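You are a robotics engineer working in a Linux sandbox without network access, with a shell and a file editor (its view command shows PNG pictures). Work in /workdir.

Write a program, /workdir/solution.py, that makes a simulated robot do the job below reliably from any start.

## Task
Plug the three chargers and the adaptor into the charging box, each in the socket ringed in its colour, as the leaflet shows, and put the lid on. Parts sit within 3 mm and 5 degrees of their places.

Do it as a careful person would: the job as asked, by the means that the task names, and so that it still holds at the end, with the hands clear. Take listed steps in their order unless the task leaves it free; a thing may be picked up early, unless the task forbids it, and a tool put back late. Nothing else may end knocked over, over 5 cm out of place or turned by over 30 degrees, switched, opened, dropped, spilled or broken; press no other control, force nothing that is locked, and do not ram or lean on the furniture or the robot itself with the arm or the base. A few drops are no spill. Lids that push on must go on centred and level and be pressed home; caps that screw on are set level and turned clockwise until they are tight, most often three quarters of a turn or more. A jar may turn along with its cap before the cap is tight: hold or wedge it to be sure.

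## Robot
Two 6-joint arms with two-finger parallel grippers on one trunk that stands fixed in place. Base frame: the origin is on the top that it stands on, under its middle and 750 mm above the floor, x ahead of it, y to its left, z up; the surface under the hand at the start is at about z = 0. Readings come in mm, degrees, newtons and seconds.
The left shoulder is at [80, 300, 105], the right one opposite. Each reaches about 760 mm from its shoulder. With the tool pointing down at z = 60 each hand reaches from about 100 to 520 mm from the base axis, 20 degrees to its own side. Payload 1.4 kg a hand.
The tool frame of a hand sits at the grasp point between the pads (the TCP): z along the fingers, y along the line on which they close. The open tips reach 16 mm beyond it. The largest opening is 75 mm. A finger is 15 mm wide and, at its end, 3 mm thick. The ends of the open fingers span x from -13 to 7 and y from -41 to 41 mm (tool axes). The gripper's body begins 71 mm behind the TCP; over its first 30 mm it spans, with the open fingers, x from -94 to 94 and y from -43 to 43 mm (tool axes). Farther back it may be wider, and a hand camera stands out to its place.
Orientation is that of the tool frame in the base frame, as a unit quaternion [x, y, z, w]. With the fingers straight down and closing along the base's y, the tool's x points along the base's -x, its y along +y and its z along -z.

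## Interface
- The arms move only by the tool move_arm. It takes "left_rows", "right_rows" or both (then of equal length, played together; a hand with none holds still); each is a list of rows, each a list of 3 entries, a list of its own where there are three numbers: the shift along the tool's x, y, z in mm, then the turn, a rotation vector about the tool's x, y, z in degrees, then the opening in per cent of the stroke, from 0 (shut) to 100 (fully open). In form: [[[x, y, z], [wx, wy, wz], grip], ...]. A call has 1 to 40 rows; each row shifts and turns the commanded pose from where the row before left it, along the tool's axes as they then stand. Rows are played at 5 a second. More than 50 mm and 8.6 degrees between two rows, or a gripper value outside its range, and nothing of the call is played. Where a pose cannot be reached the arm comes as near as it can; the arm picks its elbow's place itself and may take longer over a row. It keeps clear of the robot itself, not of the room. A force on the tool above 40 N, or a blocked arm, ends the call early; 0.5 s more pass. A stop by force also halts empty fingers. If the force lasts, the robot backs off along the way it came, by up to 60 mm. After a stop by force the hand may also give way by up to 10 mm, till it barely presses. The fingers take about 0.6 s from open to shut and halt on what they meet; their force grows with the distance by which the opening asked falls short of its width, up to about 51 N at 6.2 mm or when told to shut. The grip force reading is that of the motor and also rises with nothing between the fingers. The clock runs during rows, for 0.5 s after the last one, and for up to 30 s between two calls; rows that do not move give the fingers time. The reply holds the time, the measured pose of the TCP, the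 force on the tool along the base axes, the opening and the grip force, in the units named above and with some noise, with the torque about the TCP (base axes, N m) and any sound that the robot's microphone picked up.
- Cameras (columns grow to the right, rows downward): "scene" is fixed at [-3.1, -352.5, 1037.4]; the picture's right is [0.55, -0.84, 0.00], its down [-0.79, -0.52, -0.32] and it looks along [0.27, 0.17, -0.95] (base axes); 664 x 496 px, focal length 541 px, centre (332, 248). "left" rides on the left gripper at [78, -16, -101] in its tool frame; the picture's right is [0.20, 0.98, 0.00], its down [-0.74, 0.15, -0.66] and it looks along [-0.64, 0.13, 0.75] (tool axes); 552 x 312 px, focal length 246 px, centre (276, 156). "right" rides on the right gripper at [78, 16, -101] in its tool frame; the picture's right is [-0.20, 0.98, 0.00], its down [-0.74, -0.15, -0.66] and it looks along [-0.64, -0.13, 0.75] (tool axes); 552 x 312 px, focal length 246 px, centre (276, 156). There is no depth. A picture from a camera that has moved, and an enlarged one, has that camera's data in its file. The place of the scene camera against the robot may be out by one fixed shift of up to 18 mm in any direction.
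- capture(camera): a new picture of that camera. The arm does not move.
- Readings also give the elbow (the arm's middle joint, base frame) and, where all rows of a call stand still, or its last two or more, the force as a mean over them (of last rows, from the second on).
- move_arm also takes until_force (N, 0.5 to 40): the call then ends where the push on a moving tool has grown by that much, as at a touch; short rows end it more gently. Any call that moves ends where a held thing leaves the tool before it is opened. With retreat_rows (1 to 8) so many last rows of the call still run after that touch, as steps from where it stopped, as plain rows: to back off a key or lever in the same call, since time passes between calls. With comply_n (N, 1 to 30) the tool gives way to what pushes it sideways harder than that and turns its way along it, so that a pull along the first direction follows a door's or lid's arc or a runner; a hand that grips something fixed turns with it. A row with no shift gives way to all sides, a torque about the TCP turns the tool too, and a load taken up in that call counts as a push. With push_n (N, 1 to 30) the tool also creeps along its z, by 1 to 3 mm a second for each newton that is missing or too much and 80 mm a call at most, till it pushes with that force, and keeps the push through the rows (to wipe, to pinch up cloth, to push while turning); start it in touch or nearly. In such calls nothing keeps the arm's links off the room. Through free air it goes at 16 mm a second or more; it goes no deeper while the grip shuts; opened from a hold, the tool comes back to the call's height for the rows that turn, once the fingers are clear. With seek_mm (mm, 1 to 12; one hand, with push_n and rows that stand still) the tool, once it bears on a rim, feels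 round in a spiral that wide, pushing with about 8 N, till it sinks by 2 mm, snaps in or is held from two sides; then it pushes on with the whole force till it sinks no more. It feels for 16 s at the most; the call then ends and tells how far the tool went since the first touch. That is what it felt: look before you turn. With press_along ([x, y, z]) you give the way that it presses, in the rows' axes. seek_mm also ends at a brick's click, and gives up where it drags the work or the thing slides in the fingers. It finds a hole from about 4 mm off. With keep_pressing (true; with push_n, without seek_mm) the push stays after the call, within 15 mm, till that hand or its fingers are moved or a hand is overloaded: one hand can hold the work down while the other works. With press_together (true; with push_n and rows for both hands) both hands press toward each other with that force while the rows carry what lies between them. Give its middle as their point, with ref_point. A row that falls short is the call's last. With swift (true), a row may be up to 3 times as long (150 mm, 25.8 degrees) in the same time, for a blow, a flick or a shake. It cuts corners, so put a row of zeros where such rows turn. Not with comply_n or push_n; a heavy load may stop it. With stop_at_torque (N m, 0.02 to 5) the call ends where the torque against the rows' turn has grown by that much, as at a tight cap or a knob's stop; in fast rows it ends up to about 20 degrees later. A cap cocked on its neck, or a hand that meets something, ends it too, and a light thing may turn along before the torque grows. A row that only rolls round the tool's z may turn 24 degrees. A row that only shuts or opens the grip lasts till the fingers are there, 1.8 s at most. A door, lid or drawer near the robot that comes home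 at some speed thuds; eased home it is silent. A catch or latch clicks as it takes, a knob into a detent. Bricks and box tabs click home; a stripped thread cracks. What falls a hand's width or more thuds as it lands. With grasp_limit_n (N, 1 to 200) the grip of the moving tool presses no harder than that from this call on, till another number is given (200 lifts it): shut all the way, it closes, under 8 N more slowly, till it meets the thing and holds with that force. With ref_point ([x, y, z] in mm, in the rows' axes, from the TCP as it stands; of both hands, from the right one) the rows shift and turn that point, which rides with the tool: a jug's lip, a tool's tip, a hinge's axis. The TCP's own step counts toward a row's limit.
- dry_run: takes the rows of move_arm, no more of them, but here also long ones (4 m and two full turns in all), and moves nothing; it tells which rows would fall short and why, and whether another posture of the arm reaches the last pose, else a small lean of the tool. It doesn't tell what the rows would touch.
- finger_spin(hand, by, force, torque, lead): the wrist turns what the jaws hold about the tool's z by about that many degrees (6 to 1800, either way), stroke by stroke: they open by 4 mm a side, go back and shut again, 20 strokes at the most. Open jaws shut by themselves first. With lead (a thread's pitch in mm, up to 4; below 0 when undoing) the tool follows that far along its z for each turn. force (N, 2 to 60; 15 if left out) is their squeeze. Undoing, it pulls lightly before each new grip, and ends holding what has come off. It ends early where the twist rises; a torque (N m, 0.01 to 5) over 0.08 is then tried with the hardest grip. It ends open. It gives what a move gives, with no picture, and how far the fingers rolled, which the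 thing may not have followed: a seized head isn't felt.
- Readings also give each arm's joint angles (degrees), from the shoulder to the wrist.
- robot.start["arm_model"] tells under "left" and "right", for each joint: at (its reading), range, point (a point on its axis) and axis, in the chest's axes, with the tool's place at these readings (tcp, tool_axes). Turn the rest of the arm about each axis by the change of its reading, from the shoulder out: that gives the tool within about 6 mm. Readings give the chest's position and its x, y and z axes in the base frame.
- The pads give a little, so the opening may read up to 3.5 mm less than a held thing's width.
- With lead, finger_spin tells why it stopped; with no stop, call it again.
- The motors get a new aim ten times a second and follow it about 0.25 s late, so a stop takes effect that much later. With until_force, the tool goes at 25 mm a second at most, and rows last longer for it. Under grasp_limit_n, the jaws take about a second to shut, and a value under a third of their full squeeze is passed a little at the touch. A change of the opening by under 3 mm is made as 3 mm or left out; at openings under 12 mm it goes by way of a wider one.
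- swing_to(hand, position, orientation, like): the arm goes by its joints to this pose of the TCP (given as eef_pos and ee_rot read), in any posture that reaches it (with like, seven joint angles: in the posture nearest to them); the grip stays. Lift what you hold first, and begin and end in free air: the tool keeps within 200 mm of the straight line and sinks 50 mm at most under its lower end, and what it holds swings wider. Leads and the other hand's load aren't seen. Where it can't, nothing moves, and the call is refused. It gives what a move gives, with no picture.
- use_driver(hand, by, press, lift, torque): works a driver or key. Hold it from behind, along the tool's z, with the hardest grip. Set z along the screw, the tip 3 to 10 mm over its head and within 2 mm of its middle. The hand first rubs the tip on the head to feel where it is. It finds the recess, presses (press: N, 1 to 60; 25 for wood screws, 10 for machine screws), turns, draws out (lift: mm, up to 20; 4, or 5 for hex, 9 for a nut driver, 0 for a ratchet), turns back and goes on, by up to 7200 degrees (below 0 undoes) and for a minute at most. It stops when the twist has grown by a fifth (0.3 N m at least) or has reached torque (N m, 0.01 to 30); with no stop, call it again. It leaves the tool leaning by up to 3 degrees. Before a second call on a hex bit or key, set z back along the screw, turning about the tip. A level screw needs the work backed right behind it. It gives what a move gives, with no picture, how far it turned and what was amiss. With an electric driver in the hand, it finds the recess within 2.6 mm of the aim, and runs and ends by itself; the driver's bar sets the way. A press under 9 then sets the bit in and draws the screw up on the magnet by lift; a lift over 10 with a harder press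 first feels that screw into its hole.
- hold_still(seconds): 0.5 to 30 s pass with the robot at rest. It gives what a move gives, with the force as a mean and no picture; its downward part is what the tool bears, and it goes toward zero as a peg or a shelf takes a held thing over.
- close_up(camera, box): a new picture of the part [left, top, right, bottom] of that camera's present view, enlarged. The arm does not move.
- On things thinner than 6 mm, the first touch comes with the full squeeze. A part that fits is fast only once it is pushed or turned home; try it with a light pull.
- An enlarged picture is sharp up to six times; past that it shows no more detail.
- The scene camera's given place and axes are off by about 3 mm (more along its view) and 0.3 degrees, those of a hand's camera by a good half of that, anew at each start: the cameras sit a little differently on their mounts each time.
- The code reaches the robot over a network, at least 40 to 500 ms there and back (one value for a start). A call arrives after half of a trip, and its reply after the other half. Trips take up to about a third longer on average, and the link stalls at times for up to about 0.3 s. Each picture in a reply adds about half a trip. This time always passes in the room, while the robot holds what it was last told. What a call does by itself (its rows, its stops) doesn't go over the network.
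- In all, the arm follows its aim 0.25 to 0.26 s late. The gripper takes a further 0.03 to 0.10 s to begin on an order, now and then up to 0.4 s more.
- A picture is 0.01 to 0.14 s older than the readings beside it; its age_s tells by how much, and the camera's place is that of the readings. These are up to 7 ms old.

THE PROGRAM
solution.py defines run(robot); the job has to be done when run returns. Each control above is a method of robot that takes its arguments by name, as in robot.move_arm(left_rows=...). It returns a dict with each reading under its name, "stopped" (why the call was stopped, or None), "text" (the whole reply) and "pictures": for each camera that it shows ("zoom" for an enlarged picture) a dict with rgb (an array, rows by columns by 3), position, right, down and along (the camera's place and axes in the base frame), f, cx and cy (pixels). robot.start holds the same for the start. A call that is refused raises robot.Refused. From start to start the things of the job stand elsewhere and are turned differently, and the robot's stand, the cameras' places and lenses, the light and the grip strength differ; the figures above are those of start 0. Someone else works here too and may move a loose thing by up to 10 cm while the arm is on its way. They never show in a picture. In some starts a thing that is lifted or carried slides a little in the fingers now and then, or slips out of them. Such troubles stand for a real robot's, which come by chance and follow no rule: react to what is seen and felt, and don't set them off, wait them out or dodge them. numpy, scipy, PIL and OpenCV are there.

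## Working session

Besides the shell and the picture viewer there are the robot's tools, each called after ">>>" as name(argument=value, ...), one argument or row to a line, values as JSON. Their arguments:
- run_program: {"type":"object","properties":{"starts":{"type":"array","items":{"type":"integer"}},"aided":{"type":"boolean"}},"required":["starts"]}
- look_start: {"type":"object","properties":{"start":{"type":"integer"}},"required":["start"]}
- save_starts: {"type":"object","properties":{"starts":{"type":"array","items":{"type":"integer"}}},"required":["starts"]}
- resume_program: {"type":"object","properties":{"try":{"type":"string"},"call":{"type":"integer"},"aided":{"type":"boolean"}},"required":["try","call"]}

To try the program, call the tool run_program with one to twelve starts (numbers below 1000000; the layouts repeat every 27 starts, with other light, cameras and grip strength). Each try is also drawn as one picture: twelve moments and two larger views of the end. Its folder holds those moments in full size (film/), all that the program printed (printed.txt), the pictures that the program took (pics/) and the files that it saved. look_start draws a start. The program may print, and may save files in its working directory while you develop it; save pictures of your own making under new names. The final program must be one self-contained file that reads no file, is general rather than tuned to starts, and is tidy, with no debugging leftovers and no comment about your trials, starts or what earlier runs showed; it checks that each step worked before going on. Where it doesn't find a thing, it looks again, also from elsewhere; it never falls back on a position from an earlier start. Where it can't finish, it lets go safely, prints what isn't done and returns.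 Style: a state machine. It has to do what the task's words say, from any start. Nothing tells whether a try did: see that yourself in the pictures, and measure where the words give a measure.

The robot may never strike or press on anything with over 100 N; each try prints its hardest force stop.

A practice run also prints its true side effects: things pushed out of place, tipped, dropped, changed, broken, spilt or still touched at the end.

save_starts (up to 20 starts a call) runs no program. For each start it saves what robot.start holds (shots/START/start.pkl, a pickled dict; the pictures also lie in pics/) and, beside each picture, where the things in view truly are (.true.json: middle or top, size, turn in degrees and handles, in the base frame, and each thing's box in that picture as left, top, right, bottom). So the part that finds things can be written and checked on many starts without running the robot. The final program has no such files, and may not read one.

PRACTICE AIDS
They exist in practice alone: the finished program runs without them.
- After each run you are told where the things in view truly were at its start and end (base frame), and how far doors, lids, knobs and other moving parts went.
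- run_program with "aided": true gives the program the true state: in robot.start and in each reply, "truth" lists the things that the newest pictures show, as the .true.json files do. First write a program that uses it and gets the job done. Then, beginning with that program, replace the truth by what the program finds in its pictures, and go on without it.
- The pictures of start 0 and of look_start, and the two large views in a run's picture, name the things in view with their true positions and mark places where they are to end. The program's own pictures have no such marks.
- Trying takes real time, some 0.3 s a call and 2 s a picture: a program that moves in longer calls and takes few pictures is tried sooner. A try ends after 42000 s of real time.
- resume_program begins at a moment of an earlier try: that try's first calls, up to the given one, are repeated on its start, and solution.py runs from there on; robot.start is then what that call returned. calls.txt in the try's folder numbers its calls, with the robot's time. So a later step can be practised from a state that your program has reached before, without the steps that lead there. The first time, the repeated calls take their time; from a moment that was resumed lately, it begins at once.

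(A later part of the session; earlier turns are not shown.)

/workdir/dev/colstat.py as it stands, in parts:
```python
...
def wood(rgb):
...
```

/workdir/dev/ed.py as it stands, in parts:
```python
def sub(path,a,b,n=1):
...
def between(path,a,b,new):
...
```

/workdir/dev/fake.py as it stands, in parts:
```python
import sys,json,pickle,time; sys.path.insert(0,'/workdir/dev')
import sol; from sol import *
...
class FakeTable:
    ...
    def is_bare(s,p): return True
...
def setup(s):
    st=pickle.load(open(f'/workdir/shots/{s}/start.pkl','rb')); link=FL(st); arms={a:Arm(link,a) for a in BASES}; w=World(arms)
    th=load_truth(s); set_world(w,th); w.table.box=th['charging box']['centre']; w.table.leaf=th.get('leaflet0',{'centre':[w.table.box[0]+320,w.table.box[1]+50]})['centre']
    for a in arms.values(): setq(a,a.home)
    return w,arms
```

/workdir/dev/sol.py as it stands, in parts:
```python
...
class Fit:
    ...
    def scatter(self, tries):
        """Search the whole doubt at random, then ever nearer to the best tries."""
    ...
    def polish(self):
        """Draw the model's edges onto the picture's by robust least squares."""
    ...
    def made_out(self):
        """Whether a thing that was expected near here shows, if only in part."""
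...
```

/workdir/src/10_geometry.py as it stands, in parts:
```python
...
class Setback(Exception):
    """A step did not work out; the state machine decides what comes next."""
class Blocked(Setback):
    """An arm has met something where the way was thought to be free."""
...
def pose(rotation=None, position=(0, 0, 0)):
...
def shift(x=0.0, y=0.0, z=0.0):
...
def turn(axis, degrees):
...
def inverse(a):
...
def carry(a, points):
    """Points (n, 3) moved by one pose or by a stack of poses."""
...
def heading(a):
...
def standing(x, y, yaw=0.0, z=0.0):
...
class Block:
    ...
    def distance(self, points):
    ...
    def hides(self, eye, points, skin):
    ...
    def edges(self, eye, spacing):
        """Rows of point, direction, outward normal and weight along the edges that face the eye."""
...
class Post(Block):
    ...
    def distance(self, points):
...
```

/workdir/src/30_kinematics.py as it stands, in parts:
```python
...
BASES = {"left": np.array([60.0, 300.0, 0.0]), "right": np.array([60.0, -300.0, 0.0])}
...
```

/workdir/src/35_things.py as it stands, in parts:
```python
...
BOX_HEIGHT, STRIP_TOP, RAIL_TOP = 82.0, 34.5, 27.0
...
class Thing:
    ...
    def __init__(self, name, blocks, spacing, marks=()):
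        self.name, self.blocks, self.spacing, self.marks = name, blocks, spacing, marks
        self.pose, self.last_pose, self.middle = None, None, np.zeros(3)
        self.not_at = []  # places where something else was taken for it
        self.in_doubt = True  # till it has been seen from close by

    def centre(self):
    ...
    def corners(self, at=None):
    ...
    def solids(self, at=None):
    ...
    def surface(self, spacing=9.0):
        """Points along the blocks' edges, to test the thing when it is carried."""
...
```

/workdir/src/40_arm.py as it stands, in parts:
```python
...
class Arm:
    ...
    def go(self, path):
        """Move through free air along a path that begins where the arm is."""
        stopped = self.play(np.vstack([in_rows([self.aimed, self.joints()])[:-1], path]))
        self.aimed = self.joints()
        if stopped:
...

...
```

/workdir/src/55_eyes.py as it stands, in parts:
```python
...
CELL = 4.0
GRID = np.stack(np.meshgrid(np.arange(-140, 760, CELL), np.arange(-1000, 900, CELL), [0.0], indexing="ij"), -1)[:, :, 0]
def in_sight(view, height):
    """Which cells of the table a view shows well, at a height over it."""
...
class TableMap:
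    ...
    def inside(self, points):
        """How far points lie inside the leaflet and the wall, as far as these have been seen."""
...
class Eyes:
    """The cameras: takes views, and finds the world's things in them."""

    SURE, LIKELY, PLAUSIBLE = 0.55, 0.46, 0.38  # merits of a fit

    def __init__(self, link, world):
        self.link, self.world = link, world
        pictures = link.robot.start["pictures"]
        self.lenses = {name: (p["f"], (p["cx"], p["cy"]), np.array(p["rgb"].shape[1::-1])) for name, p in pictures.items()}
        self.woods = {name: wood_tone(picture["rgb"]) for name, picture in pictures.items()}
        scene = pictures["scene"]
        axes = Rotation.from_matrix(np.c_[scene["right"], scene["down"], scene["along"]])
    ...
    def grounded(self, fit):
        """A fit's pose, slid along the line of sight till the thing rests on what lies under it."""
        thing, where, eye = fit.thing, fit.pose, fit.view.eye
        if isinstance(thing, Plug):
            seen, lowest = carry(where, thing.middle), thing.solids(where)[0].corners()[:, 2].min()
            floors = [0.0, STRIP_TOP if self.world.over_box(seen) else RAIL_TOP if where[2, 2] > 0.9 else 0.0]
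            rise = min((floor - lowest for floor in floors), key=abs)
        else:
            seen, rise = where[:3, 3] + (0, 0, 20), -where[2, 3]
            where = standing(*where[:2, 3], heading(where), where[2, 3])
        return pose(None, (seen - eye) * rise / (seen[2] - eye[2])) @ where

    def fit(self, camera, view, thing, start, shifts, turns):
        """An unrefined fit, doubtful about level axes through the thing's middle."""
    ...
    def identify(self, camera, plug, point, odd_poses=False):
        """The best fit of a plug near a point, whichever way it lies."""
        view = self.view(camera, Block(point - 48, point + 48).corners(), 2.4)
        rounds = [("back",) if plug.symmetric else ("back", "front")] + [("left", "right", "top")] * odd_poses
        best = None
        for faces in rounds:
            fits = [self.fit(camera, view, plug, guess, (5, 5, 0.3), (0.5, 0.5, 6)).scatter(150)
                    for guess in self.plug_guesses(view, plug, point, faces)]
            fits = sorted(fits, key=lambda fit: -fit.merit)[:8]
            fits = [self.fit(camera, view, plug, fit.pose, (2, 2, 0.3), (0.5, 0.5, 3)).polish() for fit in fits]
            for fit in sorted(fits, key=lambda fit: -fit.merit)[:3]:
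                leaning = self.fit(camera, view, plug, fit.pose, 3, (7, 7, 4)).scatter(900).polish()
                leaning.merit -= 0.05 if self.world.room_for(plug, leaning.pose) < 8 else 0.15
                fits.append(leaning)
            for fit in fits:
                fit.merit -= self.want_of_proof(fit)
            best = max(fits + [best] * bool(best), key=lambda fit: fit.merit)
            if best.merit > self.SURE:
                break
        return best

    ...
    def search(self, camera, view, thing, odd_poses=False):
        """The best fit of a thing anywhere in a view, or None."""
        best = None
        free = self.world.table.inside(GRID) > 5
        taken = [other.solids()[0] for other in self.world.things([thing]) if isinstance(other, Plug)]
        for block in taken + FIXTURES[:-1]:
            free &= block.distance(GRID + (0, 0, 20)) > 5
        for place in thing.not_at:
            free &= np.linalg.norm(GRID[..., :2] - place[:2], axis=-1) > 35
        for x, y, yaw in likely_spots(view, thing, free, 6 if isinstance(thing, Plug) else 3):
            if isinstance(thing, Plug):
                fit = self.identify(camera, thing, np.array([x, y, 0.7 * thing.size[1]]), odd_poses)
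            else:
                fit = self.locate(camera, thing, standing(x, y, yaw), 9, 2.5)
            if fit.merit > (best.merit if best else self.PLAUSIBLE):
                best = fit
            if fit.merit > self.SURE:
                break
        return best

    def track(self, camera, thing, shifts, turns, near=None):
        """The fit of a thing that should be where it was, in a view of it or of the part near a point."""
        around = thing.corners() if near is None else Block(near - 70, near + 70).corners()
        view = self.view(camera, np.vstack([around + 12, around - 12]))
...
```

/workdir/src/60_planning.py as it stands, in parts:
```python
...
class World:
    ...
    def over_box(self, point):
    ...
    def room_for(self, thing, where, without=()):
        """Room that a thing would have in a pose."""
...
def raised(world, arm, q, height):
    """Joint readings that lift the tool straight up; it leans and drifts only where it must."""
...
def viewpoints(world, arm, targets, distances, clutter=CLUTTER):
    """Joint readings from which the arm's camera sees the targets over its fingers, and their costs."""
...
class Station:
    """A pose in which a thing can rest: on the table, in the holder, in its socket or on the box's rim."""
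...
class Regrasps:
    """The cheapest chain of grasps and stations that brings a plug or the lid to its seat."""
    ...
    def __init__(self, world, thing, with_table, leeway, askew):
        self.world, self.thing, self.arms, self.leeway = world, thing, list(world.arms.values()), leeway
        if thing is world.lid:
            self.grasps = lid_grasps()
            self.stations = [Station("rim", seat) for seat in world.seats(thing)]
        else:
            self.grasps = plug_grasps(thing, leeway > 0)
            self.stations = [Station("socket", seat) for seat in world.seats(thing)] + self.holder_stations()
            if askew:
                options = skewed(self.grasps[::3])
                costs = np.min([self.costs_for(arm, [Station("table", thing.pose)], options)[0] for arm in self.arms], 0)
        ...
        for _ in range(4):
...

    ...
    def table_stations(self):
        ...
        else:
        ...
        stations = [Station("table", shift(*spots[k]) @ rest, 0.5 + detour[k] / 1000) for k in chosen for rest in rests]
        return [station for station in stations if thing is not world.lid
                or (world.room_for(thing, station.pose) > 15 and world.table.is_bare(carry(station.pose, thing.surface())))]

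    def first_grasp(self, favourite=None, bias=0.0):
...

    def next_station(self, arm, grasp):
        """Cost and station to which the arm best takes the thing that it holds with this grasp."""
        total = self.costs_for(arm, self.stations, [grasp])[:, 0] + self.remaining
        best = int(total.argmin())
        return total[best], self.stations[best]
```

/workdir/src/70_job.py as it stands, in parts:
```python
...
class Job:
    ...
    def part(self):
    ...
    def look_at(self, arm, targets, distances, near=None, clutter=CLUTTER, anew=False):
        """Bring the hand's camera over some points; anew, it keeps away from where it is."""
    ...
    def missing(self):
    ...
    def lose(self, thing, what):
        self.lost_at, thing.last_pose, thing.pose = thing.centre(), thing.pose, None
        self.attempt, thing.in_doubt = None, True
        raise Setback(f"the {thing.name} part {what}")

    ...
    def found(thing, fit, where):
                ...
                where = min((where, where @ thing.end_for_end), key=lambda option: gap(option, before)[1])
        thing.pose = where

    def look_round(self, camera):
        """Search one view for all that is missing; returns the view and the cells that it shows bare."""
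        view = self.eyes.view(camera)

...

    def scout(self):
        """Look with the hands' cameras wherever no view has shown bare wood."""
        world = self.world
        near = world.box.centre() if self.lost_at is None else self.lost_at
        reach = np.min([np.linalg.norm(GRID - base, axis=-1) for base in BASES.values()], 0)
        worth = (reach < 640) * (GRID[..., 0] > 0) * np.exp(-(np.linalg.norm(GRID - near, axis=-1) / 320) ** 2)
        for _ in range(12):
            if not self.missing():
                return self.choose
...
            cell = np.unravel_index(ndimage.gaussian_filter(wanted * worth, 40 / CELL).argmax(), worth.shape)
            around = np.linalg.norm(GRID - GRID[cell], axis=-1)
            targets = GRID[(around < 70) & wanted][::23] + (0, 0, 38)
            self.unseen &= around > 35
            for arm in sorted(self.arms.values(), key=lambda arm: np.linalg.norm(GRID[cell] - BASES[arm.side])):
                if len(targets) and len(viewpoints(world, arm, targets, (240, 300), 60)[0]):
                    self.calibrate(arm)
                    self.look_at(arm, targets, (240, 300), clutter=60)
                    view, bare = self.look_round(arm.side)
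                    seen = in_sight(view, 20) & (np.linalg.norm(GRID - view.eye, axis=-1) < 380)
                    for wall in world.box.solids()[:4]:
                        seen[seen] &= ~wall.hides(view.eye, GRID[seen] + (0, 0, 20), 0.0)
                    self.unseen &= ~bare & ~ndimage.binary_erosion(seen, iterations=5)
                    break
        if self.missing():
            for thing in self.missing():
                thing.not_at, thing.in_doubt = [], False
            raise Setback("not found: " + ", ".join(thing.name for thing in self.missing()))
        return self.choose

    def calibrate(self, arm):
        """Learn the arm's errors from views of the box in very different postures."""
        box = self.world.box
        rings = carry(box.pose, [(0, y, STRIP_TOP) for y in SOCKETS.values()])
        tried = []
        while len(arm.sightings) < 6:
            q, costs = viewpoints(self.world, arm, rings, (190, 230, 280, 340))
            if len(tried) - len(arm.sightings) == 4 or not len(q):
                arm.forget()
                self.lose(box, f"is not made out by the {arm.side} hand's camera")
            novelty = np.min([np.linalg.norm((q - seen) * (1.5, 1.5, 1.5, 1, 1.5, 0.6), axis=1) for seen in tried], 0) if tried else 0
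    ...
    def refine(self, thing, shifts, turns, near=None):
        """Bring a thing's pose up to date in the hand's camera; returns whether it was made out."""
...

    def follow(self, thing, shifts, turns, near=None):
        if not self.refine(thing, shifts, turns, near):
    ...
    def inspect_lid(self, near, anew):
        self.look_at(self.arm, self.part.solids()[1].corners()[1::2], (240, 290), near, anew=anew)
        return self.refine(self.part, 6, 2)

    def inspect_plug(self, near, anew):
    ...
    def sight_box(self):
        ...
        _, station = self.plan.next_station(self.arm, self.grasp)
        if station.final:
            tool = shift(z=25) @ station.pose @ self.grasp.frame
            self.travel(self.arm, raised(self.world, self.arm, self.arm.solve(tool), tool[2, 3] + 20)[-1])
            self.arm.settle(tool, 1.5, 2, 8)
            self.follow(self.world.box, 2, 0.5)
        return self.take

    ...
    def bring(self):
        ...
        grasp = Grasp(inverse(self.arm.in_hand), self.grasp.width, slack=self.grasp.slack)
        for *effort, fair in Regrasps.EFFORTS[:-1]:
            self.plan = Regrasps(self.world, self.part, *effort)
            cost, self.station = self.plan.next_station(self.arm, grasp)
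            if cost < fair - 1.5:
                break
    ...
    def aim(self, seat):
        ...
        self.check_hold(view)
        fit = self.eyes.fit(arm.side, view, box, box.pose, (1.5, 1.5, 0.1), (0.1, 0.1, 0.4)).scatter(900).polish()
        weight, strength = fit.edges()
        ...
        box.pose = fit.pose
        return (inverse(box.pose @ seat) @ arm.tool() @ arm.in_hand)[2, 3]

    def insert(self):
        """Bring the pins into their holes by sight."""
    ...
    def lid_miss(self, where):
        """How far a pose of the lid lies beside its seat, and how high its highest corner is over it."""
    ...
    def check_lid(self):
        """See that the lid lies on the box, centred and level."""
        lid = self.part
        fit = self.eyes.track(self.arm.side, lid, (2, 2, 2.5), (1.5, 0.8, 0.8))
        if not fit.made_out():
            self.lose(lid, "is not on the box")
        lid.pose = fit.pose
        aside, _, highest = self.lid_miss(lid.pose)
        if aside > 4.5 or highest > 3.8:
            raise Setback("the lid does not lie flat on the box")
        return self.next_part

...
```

View /workdir/view/a.png

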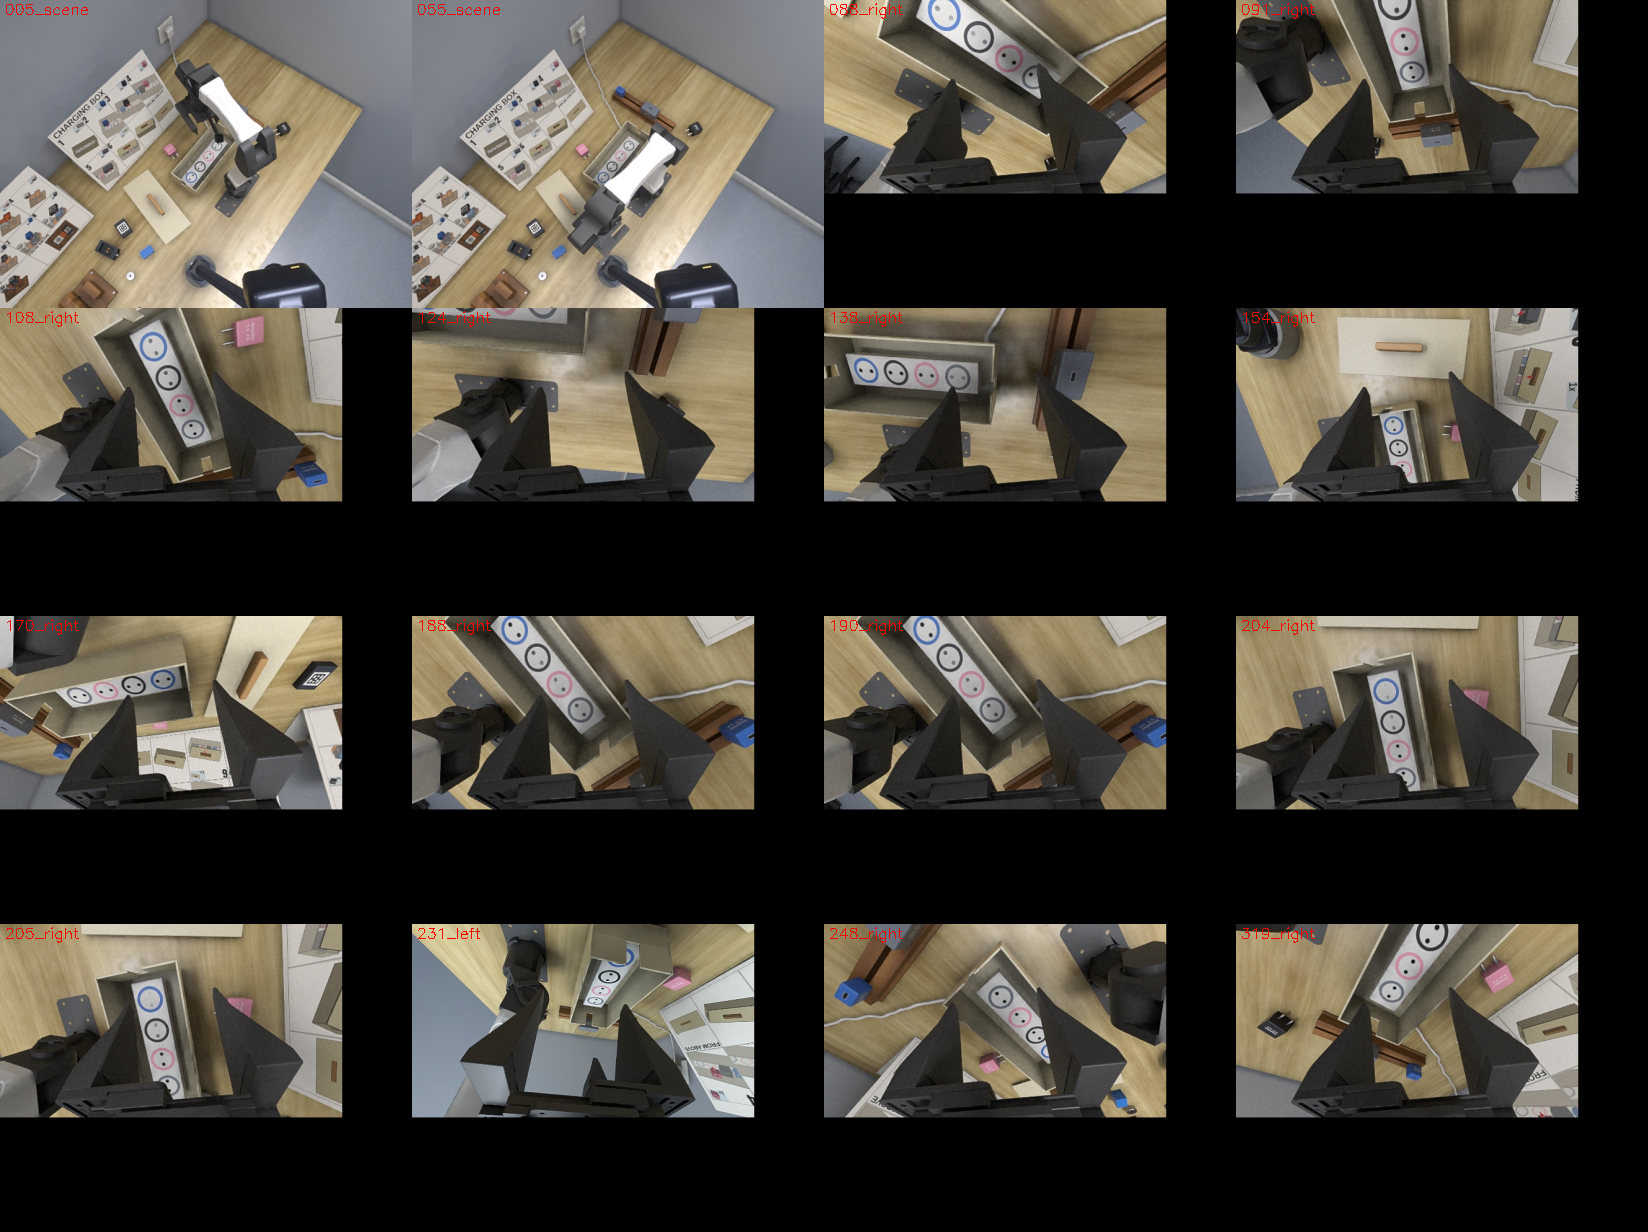

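```bash
cd /workdir && python3 - <<'E'
import sys; sys.path.insert(0,'/workdir/dev')
from ed import *
sub('35_things.py',"        self.in_doubt = True  #","        self.hunches = []  # merits and places of fits too weak to count\n        self.in_doubt = True  #")
sub('55_eyes.py',"SURE, LIKELY, PLAUSIBLE = 0.55, 0.46, 0.38","SURE, LIKELY, PLAUSIBLE, FAINT = 0.55, 0.46, 0.38, 0.2")
sub('55_eyes.py','''                best = fit
            if fit.merit > self.SURE:
                break
        return best

    def track''','''                best = fit
            elif fit.merit > self.FAINT:
                thing.hunches.append((fit.merit, *carry(fit.pose, thing.middle)[:2]))
            if fit.merit > self.SURE:
                break
        return best

    def track''')
between('70_job.py','    def scout(self):','    def calibrate(self, arm):','''    def scout(self):
        """Look with the hands' cameras where something was glimpsed, or no view has shown bare wood."""
        world = self.world
        near = world.box.centre() if self.lost_at is None else self.lost_at
        reach = np.min([np.linalg.norm(GRID - base, axis=-1) for base in BASES.values()], 0)
        worth = (reach < 640) * (GRID[..., 0] > 0) * np.exp(-(np.linalg.norm(GRID - near, axis=-1) / 320) ** 2)
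        for block in world.solids():
            worth[block.distance(GRID + (0, 0, 8)) < 22] *= 0.0 if self.lost_at is None else 0.5
        visited = np.zeros(worth.shape, bool)
        for round_ in range(16):
            if not self.missing():
                return self.choose
            wanted = ndimage.binary_opening(self.unseen & (world.table.inside(GRID) > 10), iterations=2)
            promise = ndimage.gaussian_filter(wanted * worth, 40 / CELL)
            for merit, *place in [hunch for thing in self.missing() for hunch in thing.hunches] * (round_ % 3 < 2):
                promise[np.linalg.norm(GRID[..., :2] - place, axis=-1) < CELL] = 1 + merit
            spot = GRID.reshape(-1, 3)[np.where(visited, 0, promise).argmax()]
            around = np.linalg.norm(GRID - spot, axis=-1)
            visited |= around < 50
            self.unseen &= around > 35
            self.scout_at(GRID[(around < 35) | ((around < 70) & wanted)][::23] + (0, 0, 38))
        if self.missing():
            for thing in self.missing():
                thing.not_at, thing.hunches, thing.in_doubt = [], [], False
            raise Setback("not found: " + ", ".join(thing.name for thing in self.missing()))
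        return self.choose

    def scout_at(self, targets):
        """Search one view of some points, with the nearer arm that can look there."""
        for arm in sorted(self.arms.values(), key=lambda arm: np.linalg.norm(targets.mean(0) - BASES[arm.side])):
            if len(viewpoints(self.world, arm, targets, (240, 300), 60)[0]):
                self.calibrate(arm)
                self.look_at(arm, targets, (240, 300), clutter=60)
                view, bare = self.look_round(arm.side)
                seen = in_sight(view, 20) & (np.linalg.norm(GRID - view.eye, axis=-1) < 380)
                for wall in self.world.box.solids()[:4]:
                    seen[seen] &= ~wall.hides(view.eye, GRID[seen] + (0, 0, 20), 0.0)
                self.unseen &= ~bare & ~ndimage.binary_erosion(seen, iterations=5)
                return

''')
sub('70_job.py','self.attempt, thing.in_doubt = None, True','self.attempt, thing.hunches, thing.in_doubt = None, [], True')
E
./build.sh dev/tail.py; sed -n 410,445p runs/037_start16/log.txt | tr -s ' ' | cut -c1-150
```

```text
[485] held black m0.44 sh0.58 st0.60 li0.99 ha0.00 pin0/0.00 moved [-0.9 -1.3 0. ] [0.3 0.3 0.1] err [ 2.4 0.5 -0.1] true [219.0, -284.0, 52.0] 1
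[485] held black m0.45 sh0.58 st0.61 li0.99 ha0.00 pin0/0.00 moved [-0.9 -1.1 0. ] [1.1 0.3 0.1] err [ 2.4 0.6 -0.1] true [219.0, -284.0, 52.0] 1
[485] fit box m0.30 sh0.18 st0.74 li0.70 moved [ 0. -0.6 -0.1] [-0.1 -0.1 -0.2] err [ 2.4 -0.1 -0.3]
[485] == push_home t=541 real=726
[488] move {} [ 1.7 0.1 12.8] [0.6 0.4 0.6] []
[489] move {} [ 2. 0. 17.5] [0.5 1.6 0.5] []
[490] move {} [ 3.2 0.3 20.3] [2.8 3.8 1.2] ['heard: snap']
[494] == check_plug t=555 real=742
[495] fit black m0.47 sh0.72 st0.79 li0.99 ha0.81 pin0/0.00 moved [-0.8 -0.6 0.6] [ 0. 0.1 -0.7] err [ 1.4 -0.7 0.4]
[495] == next_part t=555 real=742
[495] == choose t=555 real=742
[495] == inspect t=555 real=743
[498] identify pink m0.67 sh0.98 st0.78 li0.97 ha0.17 pin48/0.60 moved [0.1 1. 0.8] [-0. 0.1 -1.1] err [ 1.2 -0.8 -0.3]
[498] == choose t=563 real=749
[499] == take pink right w36 tilt -4 q[ 3. 13. 23. 48. 0. 18.] t=563 real=751
[502] fit pink m-0.50 sh0.99 st0.02 li0.13 ha0.14 pin48/0.01 moved [ 0.3 -0.2 0.1] [ 0. -0. -0.2] err [-37.4 -45.9 -0.2]
[502] !! SETBACK the pink part is not where it was
[502] == withdraw t=568 real=753
[506] == choose t=574 real=756
[506] == survey t=574 real=757
[510] identify pink m0.69 sh0.99 st0.85 li0.93 ha0.15 pin48/0.82 moved [-1.2 0.9 3. ] [ 0.1 0.3 -0.5] err [2.2 1.1 3.7]
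[510] == choose t=578 real=760
[510] == inspect t=578 real=762
[513] identify pink m0.83 sh1.00 st0.94 li0.99 ha0.20 pin48/0.90 moved [-0.1 0.3 0.6] [-0.3 0.2 -0.2] err [ 3.7 -0.7 0.6]
[513] == choose t=585 real=766
[514] == take pink right w36 tilt -15 q[12. 14. 22. 39. -5. 27.] t=585 real=769
[517] fit pink m0.72 sh0.99 st0.84 li0.94 ha0.16 pin48/0.78 moved [ 0.8 -0.8 0.3] [-0.3 -0.1 -0. ] err [ 4.6 -1.5 1. ]
[518] settle 1 [-0. -0. 0.8] [-0. -0.1 0.3]
[519] move {'until_force': 14} [ 0.5 -0.3 0.5] [ 0.4 0.2 -0.1] []
[520] fit pink m0.67 sh0.91 st0.83 li0.90 ha0.15 pin48/0.77 moved [-0.4 0.6 0.3] [ 0. 0.2 -0.3] err [ 4.1 -1. 1.2]
[521] settle 1 [-0.1 0.5 1.1] [ 0.4 0.1 -0.1]
[524] held pink m0.66 sh0.84 st0.80 li0.92 ha0.00 pin48/0.78 moved [ 0.8 0.4 -0.6] [0.2 0.3 0.2] err [ 3.6 -1.5 0.7] true [383.0, -226.0, 43.0] 90
[524] == bring t=599 real=778
[525] == set_down table [ 360. -241. 14.] tilt -17 q[ 9. 10. 26. 55. -15. 99.] t=599 real=781
[527] held pink m0.71 sh0.89 st0.85 li0.88 ha0.00 pin48/0.89 moved [ 0.8 -0.3 -0.3] [ 0.1 0.3 -0.2] err [ 3.3 -3. 0.6] true [361.0, -244.0, 57.0] 89
[531] settle 4 [1.5 0.4 1.3] [ 0. -0.3 -0.1]
```

```bash
cd /workdir && grep -h "SETBACK" runs/0[23]*/log.txt | sed 's/.*SETBACK //; s/\(blue\|black\|pink\|grey\)/X/; s/\(left\|right\)/A/' | cut -c1-70 | sort | uniq -c | sort -rn | head -30; grep -l "slipped" runs/*/log.txt; grep -h -o "stopped in row[^;]*" runs/0[23]*/log.txt | sed 's/[0-9]\+/N/g; s/\(left\|right\)/A/g' | cut -c1-120| sort | uniq -c | sort -rn
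```

```text
     26 there is no way to take the X part
     23 the X part is not where it was
     21 the X part cannot be taken where it lies
     20 the X part met something on its way down
     14 the A arm cannot reach its aim
     14 not found: X
     12 the A arm was stopped on its way: stopped in row 5 (right hand): the a
     11 the box part is not where it was
      8 the box is not to be seen
      7 the fingers met something at the X part
      4 the holder part is not where it was
      4 the X part has slipped out
      3 the A arm was stopped on its way: stopped in row 5 (right hand): the h
      3 the A arm was stopped on its way: stopped in row 4 (right hand): the a
      2 the lid part has slipped out
      2 the X part is not in its socket
      1 the lid part is not where it was
      1 the X part gets no nearer to its place
      1 the A arm was stopped on its way: stopped in row 9 (right hand): the h
      1 the A arm was stopped on its way: stopped in row 6 (left hand): the he
      1 the A arm was stopped on its way: stopped in row 21 (right hand): the 
      1 the A arm was stopped on its way: stopped in row 16 (right hand): the 
      1 the A arm was stopped on its way: stopped in row 15 (right hand): the 
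      1 the A arm stays short of its aim
      1 not found: holder, X, blue
      1 no free way for the A arm
runs/021_start1/log.txt
runs/023_start1/log.txt
runs/024_start1/log.txt
runs/027_start0/log.txt
runs/031_start0/log.txt
runs/037_start15/log.txt
     38 stopped in row N (A hand): the force on the tool changed by as much as was asked
     31 stopped in row N (A hand): the arm was blocked (forearm on something outside)
     10 stopped in row N (A hand): the held thing A the tool
      8 stopped in row N (A hand): the arm was blocked
      2 stopped in row N (A hand): the force on the tool passed its limit at N N (the readings are from after the stop)
```

```bash
cd /workdir && for r in 021_start1 023_start1 024_start1 027_start0 031_start0 037_start15; do echo "== $r"; grep -B7 -A12 -m1 "slipped" runs/$r/log.txt | grep -v "settle\|== choose\|withdraw" | tr -s ' ' | cut -c1-165 | awk 'NR<=8'; done; grep -l "left the tool" runs/*/log.txt
```

```text
== 021_start1
[528] move {'until_force': 14} [-0.5 0.3 0. ] [ 0.1 0.3 -0.2] []
[529] fit grey m0.62 sh0.61 st0.90 li0.80 ha0.01 pin0/0.00 moved [-0.2 0.6 -0.7] [-0. 0.1 0.3] err [-0. -1.1 -2.1]
[532] move {} [ 2.3 -0.1 0.6] [0.1 0. 0.2] ['stopped in row 5 (right hand): the held thing left the tool; the commanded pose is now the measured one']
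[532] !! SETBACK the right arm was stopped on its way: stopped in row 5 (right hand): the held thing left the tool; the commanded pose is now the measured one
[536] !! SETBACK the grey part has slipped out
[541] == survey t=1048 real=479
[545] identify grey m0.57 sh0.74 st0.87 li0.65 ha0.01 pin0/0.00 moved [ 0.9 -1.6 -4.8] [-0.4 0.3 -0.4] err [ 2.2 -1.5 -4.2]
[545] == inspect t=1052 real=485
== 023_start1
[366] == exp t=713 real=0
[370] !! SETBACK the left arm cannot reach its aim
[372] !! SETBACK the lid part has slipped out
[377] == survey t=137 real=27
[381] fit lid m0.79 sh1.00 st0.88 li0.92 moved [ 2.8 1.1 -2.9] [-0.6 -0.4 -1.6] err [ 0.8 2.1 -2.9]
[381] == inspect t=146 real=38
[384] fit lid m0.66 sh0.98 st0.83 li0.77 moved [ 0.3 -1.2 -0.1] [-0.2 -0.3 -0.1] err [ 0.3 0.5 -0.1]
[384] == sight_box t=154 real=43
== 024_start1
[366] == exp t=713 real=0
[367] move {} [-1. 0.9 -2. ] [ 0.3 -0.7 0.2] ['stopped in row 6 (left hand): the held thing left the tool; the commanded pose is now the measured one']
[367] !! SETBACK the left arm was stopped on its way: stopped in row 6 (left hand): the held thing left the tool; the commanded pose is now the measured one
[369] !! SETBACK the lid part has slipped out
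[374] == survey t=723 real=8
[378] fit lid m0.80 sh1.00 st0.89 li0.93 moved [ 1.4 2. -2.8] [-0.5 -0.4 0. ] err [ 0.4 2. -2.8]
[378] == inspect t=729 real=14
[381] fit lid m0.68 sh0.97 st0.83 li0.83 moved [ 0.2 -1.4 0. ] [-0.2 -0.3 -0.2] err [-0.1 0.1 0. ]
== 027_start0
[69] held blue m0.61 sh0.78 st0.77 li0.89 ha0.00 pin16/0.08 moved [0.1 0.3 0.9] [ 0.3 0.3 -0.1] err [-0.7 0.3 0.9] true [460.0, -413.0, 67.0] 0
[69] == bring t=108 real=122
[69] == insert socket [270. -31. 34.] tilt -14 q[ 51. 14. 11. 57. -10. 49.] t=108 real=123
[70] move {} [ 0.7 -1.6 0.5] [ 0. 0.2 -0.2] ['stopped in row 9 (right hand): the held thing left the tool; the commanded pose is now the measured one']
[70] !! SETBACK the right arm was stopped on its way: stopped in row 9 (right hand): the held thing left the tool; the commanded pose is now the measured one
[74] !! SETBACK the blue part has slipped out
[79] == survey t=123 real=133
[83] identify blue m0.24 sh0.85 st0.67 li0.85 ha0.06 pin24/0.01 moved [ 0.8 0.6 -1.1] [-0.4 -1.4 -0. ] err [-211.8 586.9 2.6]
== 031_start0
[287] move {'until_force': 14} [0.7 0.7 0.5] [-0.2 -0.2 0.4] []
[288] fit pink m0.59 sh0.72 st0.79 li0.91 ha0.16 pin6/0.00 moved [ 0.1 0.3 -0.6] [ 0. 0.1 -0.4] err [ 0.2 3.6 -0.4]
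[291] move {} [ 0. -1.8 -2.1] [0.6 0.3 0.1] ['stopped in row 5 (right hand): the held thing left the tool; the commanded pose is now the measured one']
[291] !! SETBACK the right arm was stopped on its way: stopped in row 5 (right hand): the held thing left the tool; the commanded pose is now the measured one
[295] !! SETBACK the pink part has slipped out
[300] == survey t=479 real=523
[304] identify pink m0.73 sh1.00 st0.89 li0.98 ha0.20 pin48/0.87 moved [-0. -0.1 0.2] [ 0. -0.2 0.5] err [-0.7 1.5 -2.2]
[304] == inspect t=484 real=532
== 037_start15
[153] move {'until_force': 14} [-0.3 -0.2 1.5] [-0.3 0. -0.3] []
[154] fit black m0.55 sh0.90 st0.78 li0.84 ha0.33 pin48/0.75 moved [ 0.2 -0.8 -0.1] [0.2 0.1 1.2] err [-1.8 -0.3 -0.5]
[157] move {} [ 1. 0.1 -0.4] [0.5 0.5 0.1] ['stopped in row 5 (right hand): the held thing left the tool; the commanded pose is now the measured one']
[157] !! SETBACK the right arm was stopped on its way: stopped in row 5 (right hand): the held thing left the tool; the commanded pose is now the measured one
[161] !! SETBACK the black part has slipped out
[166] == survey t=300 real=310
[170] identify black m-0.23 sh0.60 st0.21 li0.98 ha0.66 pin0/0.00 moved [2.2 0.8 1.7] [ 0.1 0.1 -5.5] err [-141.7 468.9 9.1]
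[171] identify black m-0.27 sh0.98 st0.28 li0.98 ha0.53 pin48/0.04 moved [-0.6 0.3 0.2] [ 0. -0. -1.7] err [-122.8 -9.2 -15.8]
runs/021_start1/log.txt
runs/024_start1/log.txt
runs/027_start0/log.txt
runs/031_start0/log.txt
runs/037_start15/log.txt
```

```bash
cd /workdir && python3 - <<'E'
import sys; sys.path.insert(0,'/workdir/dev')
from ed import *
sub('40_arm.py','''            raise Blocked(f"the {self.side} arm was stopped on its way: {stopped}")''','''            raise (Setback if "left the tool" in stopped else Blocked)(f"the {self.side} arm was {stopped}")''')
between('70_job.py','''        fit = self.eyes.fit(arm.side, view, box, box.pose, (1.5, 1.5, 0.1)''','''        return (inverse(box.pose @ seat)''','''        self.measure_box(view)
''')
sub('70_job.py','''    def follow(self, thing''','''    def measure_box(self, view):
        """Bring the box's pose up to date from a hand camera's view, which may show only a part of it."""
        box = self.world.box
        for shifts, turns, needed in ((1.5, 0.4, 0.5), (8, 2, 0.6)):
            fit = self.eyes.fit(self.arm.side, view, box, box.pose, (shifts, shifts, 0.1), (0.1, 0.1, turns))
            weight, strength = fit.scatter(int(600 * shifts)).polish().edges()
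            if strength > needed or (weight < 15 and shifts < 2):
                box.pose = fit.pose
                return
        self.lose(box, "is not where it was")

    def follow(self, thing''')
sub('70_job.py','''        if station.final:
            tool = shift(z=25)''','''        box = self.world.box
        if station.final and not self.world.over_box(self.part.centre()):
            tool = shift(z=25)''')
sub('70_job.py','''            self.follow(self.world.box, 2, 0.5)
''','''            self.measure_box(self.eyes.view(self.arm.side, box.corners()))
            box.in_doubt = False
''')
sub('70_job.py','''            raise Setback("the lid does not lie flat on the box")''','''            self.world.box.in_doubt = True
            raise Setback("the lid does not lie flat on the box")''')
sub('70_job.py','''        if not fit.made_out():
            self.lose(lid, "is not on the box")
        lid.pose = fit.pose
        aside, _, highest = self.lid_miss(lid.pose)
        if aside > 4.5 or highest > 3.8:
            self.world.box.in_doubt = True
''','''        self.world.box.in_doubt = True
        if not fit.made_out():
            self.lose(lid, "is not on the box")
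        lid.pose = fit.pose
        aside, _, highest = self.lid_miss(lid.pose)
        if aside > 4.5 or highest > 3.8:
''')
sub('70_job.py','''        for *effort, fair in Regrasps.EFFORTS[:-1]:
            self.plan = Regrasps(self.world, self.part, *effort)
            cost, self.station = self.plan.next_station(self.arm, grasp)
''','''        may_end = self.part is not self.world.lid or not self.world.box.in_doubt
        for *effort, fair in Regrasps.EFFORTS[:-1]:
            self.plan = Regrasps(self.world, self.part, *effort)
            cost, self.station = self.plan.next_station(self.arm, grasp, may_end)
''')
sub('60_planning.py','''    def next_station(self, arm, grasp):''','''    def next_station(self, arm, grasp, may_end=True):''')
sub('60_planning.py','''[:, 0] + self.remaining
''','''[:, 0] + self.remaining
        total[[station.final and not may_end for station in self.stations]] = np.inf
''')
sub('60_planning.py','''        return [station for station in stations if thing is not world.lid
                or (world.room_for(thing, station.pose) > 15 and world.table.is_bare(carry(station.pose, thing.surface())))]
''','''        if thing is world.lid:
            stations = [station for station in stations if world.room_for(thing, station.pose) > 15
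                        and world.table.is_bare(carry(station.pose, thing.surface()))]
            stations += [Station("table", thing.first_pose), Station("table", thing.first_pose @ turn("z", 180))]
        return stations
''')
sub('35_things.py','self.pose, self.last_pose, self.middle = None, None, np.zeros(3)','self.pose = self.last_pose = self.first_pose = None\n        self.middle = np.zeros(3)')
sub('70_job.py','''        thing.pose = where

    def look_round''','''        thing.pose = where
        if thing.first_pose is None:
            thing.first_pose = where

    def look_round''')
sub('/workdir/dev/fake.py',"    for a in arms.values(): setq","    w.lid.first_pose=w.lid.pose\n    for a in arms.values(): setq")
E
grep -n "def locate" -A6 src/55_eyes.py; grep -n "lid" runs/037_start9/log.txt | tail -8 | cut -c1-150
```

```text
242:    def locate(self, camera, thing, guess, shifts, turns):
243-        """The fit of a big thing near a guess."""
244-        around = thing.corners(guess)
245-        view = self.view(camera, np.vstack([around + shifts * 3, around - shifts * 3]))
246-        return self.fit(camera, view, thing, guess, (shifts, shifts, 0.1), (0.1, 0.1, turns)).scatter(3000).polish()
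247-
248-    def search(self, camera, view, thing, odd_poses=False):
349:[440]   fit lid m0.65 sh0.63 st0.85 li0.92 moved [ 0.5 -0.1  0.5] [ 0.4  0.1 -0.2] err [8.  2.5 1.7]
351:[444]   held lid m0.59 sh0.57 st0.81 li0.93 moved [ 0.3 -1.   0.6] [ 0.   0.  -0.3] err [ 6.3  2.8 21.3] true [335.0, -70.0, 36.0] 2
354:[447]   held lid m0.61 sh0.57 st0.83 li0.93 moved [-1.  -0.4  0.6] [-0.1  0.  -0.2] err [ -6.9   3.1 124.1] true [272.0, -319.0, 142.0] 0
356:[449]   held lid m0.60 sh0.57 st0.82 li0.93 moved [-0.9 -0.4  0.7] [-0.2 -0.1 -0.2] err [ -6.8   4.4 100.3] true [270.0, -321.0, 118.0] 1
360:[455]    lid_miss [ 0.4 -0.1  0.4] [270.0, -321.0, 94.0] [270.0, -320.0, 41.0]
363:[463] == check_lid  t=660 real=728
364:[464]   fit lid m0.63 sh0.65 st0.82 li0.92 moved [0.2 0.  0.1] [ 0.2 -1.   0.2] err [-6.1  4.8 75.5]
365:[464]    lid_miss [ 0.4 -0.   1.1] [270.0, -321.0, 94.0] [270.0, -320.0, 41.0]
```

```bash
cd /workdir && python3 - <<'E'
import sys; sys.path.insert(0,'/workdir/dev')
from ed import *
sub('55_eyes.py','''        best = None
        free = self''','''        if thing is self.world.lid and (fit := self.lid_on_rim(camera, view)):
            return fit
        best = None
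        free = self''')
sub('55_eyes.py','''    def search(self, camera''','''    def lid_on_rim(self, camera, view):
        """The fit of a lid that has fallen onto the box, or None."""
        lid = self.world.lid
        if lid.last_pose is None or lid.last_pose[2, 3] < BOX_HEIGHT / 2:
            return None
        fit = None
        guess = standing(*lid.last_pose[:2, 3], heading(lid.last_pose), BOX_HEIGHT)
        for shifts, turns in ((15, 8), (4, 4)):
            fit = self.fit(camera, view, lid, fit.pose if fit else guess, shifts, turns).scatter(9000).polish()
        return fit if fit.merit > self.LIKELY else None

    def search(self, camera''')
sub('55_eyes.py','''        else:
            seen, rise = where[:3, 3]''','''        elif where[2, 3] > BOX_HEIGHT / 2:
            return where
        else:
            seen, rise = where[:3, 3]''')
sub('70_job.py','''        self.look_at(self.arm, self.part.solids()[1].corners()[1::2], (240, 290), near, anew=anew)
        return self.refine(self.part, 6, 2)
''','''        lid = self.part
        self.look_at(self.arm, lid.solids()[1].corners()[1::2], (240, 290), near, anew=anew)
        if lid.pose[2, 3] > BOX_HEIGHT / 2:
            lid.pose = self.eyes.track(self.arm.side, lid, 6, 3).pose
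        return self.refine(lid, 6, 2)
''')
E
./build.sh dev/tail.py; cd dev; (timeout 500 python3 plantest.py 8 15 2 | cut -c1-250)
```

```text
8 by-120: |blu(8) RW-40>h50 RW-14>s-14 |bla(11) RW-4>t-4 RW36>h-54 RW-14>s-14 |pin*!(20) LW-34>t-34 RW-44>h46 RW-14>s-14 |gre(10) RW36>h-54 RT-22>s-22 |lid(3) R-12>r-12 25s
15 by80: |blu(12) LW4>t4 RW-48>h42 LW-18>s-18 |bla*(13) RW-24>t-24 RW36>h-54 RW-18>s-18 |pin(14) RW-36>t-36 RW36>h-54 RW-14>s-14 |gre(12) RW0>t0 RW36>h-54 LT-26>s-26 |lid(3) L-4>r-4 28s
2 by-320: |blu(11) RW-8>t-8 RW36>h-54 RW-14>s-14 |bla(11) RW-48>h42 RW-2>s-2 |pin(9) RW-48>h42 RT-18>s-18 |gre(15) RW-4>t-4 RW36>h-54 RT-6>s-6 |lid(3) R-4>r-4 13s
```

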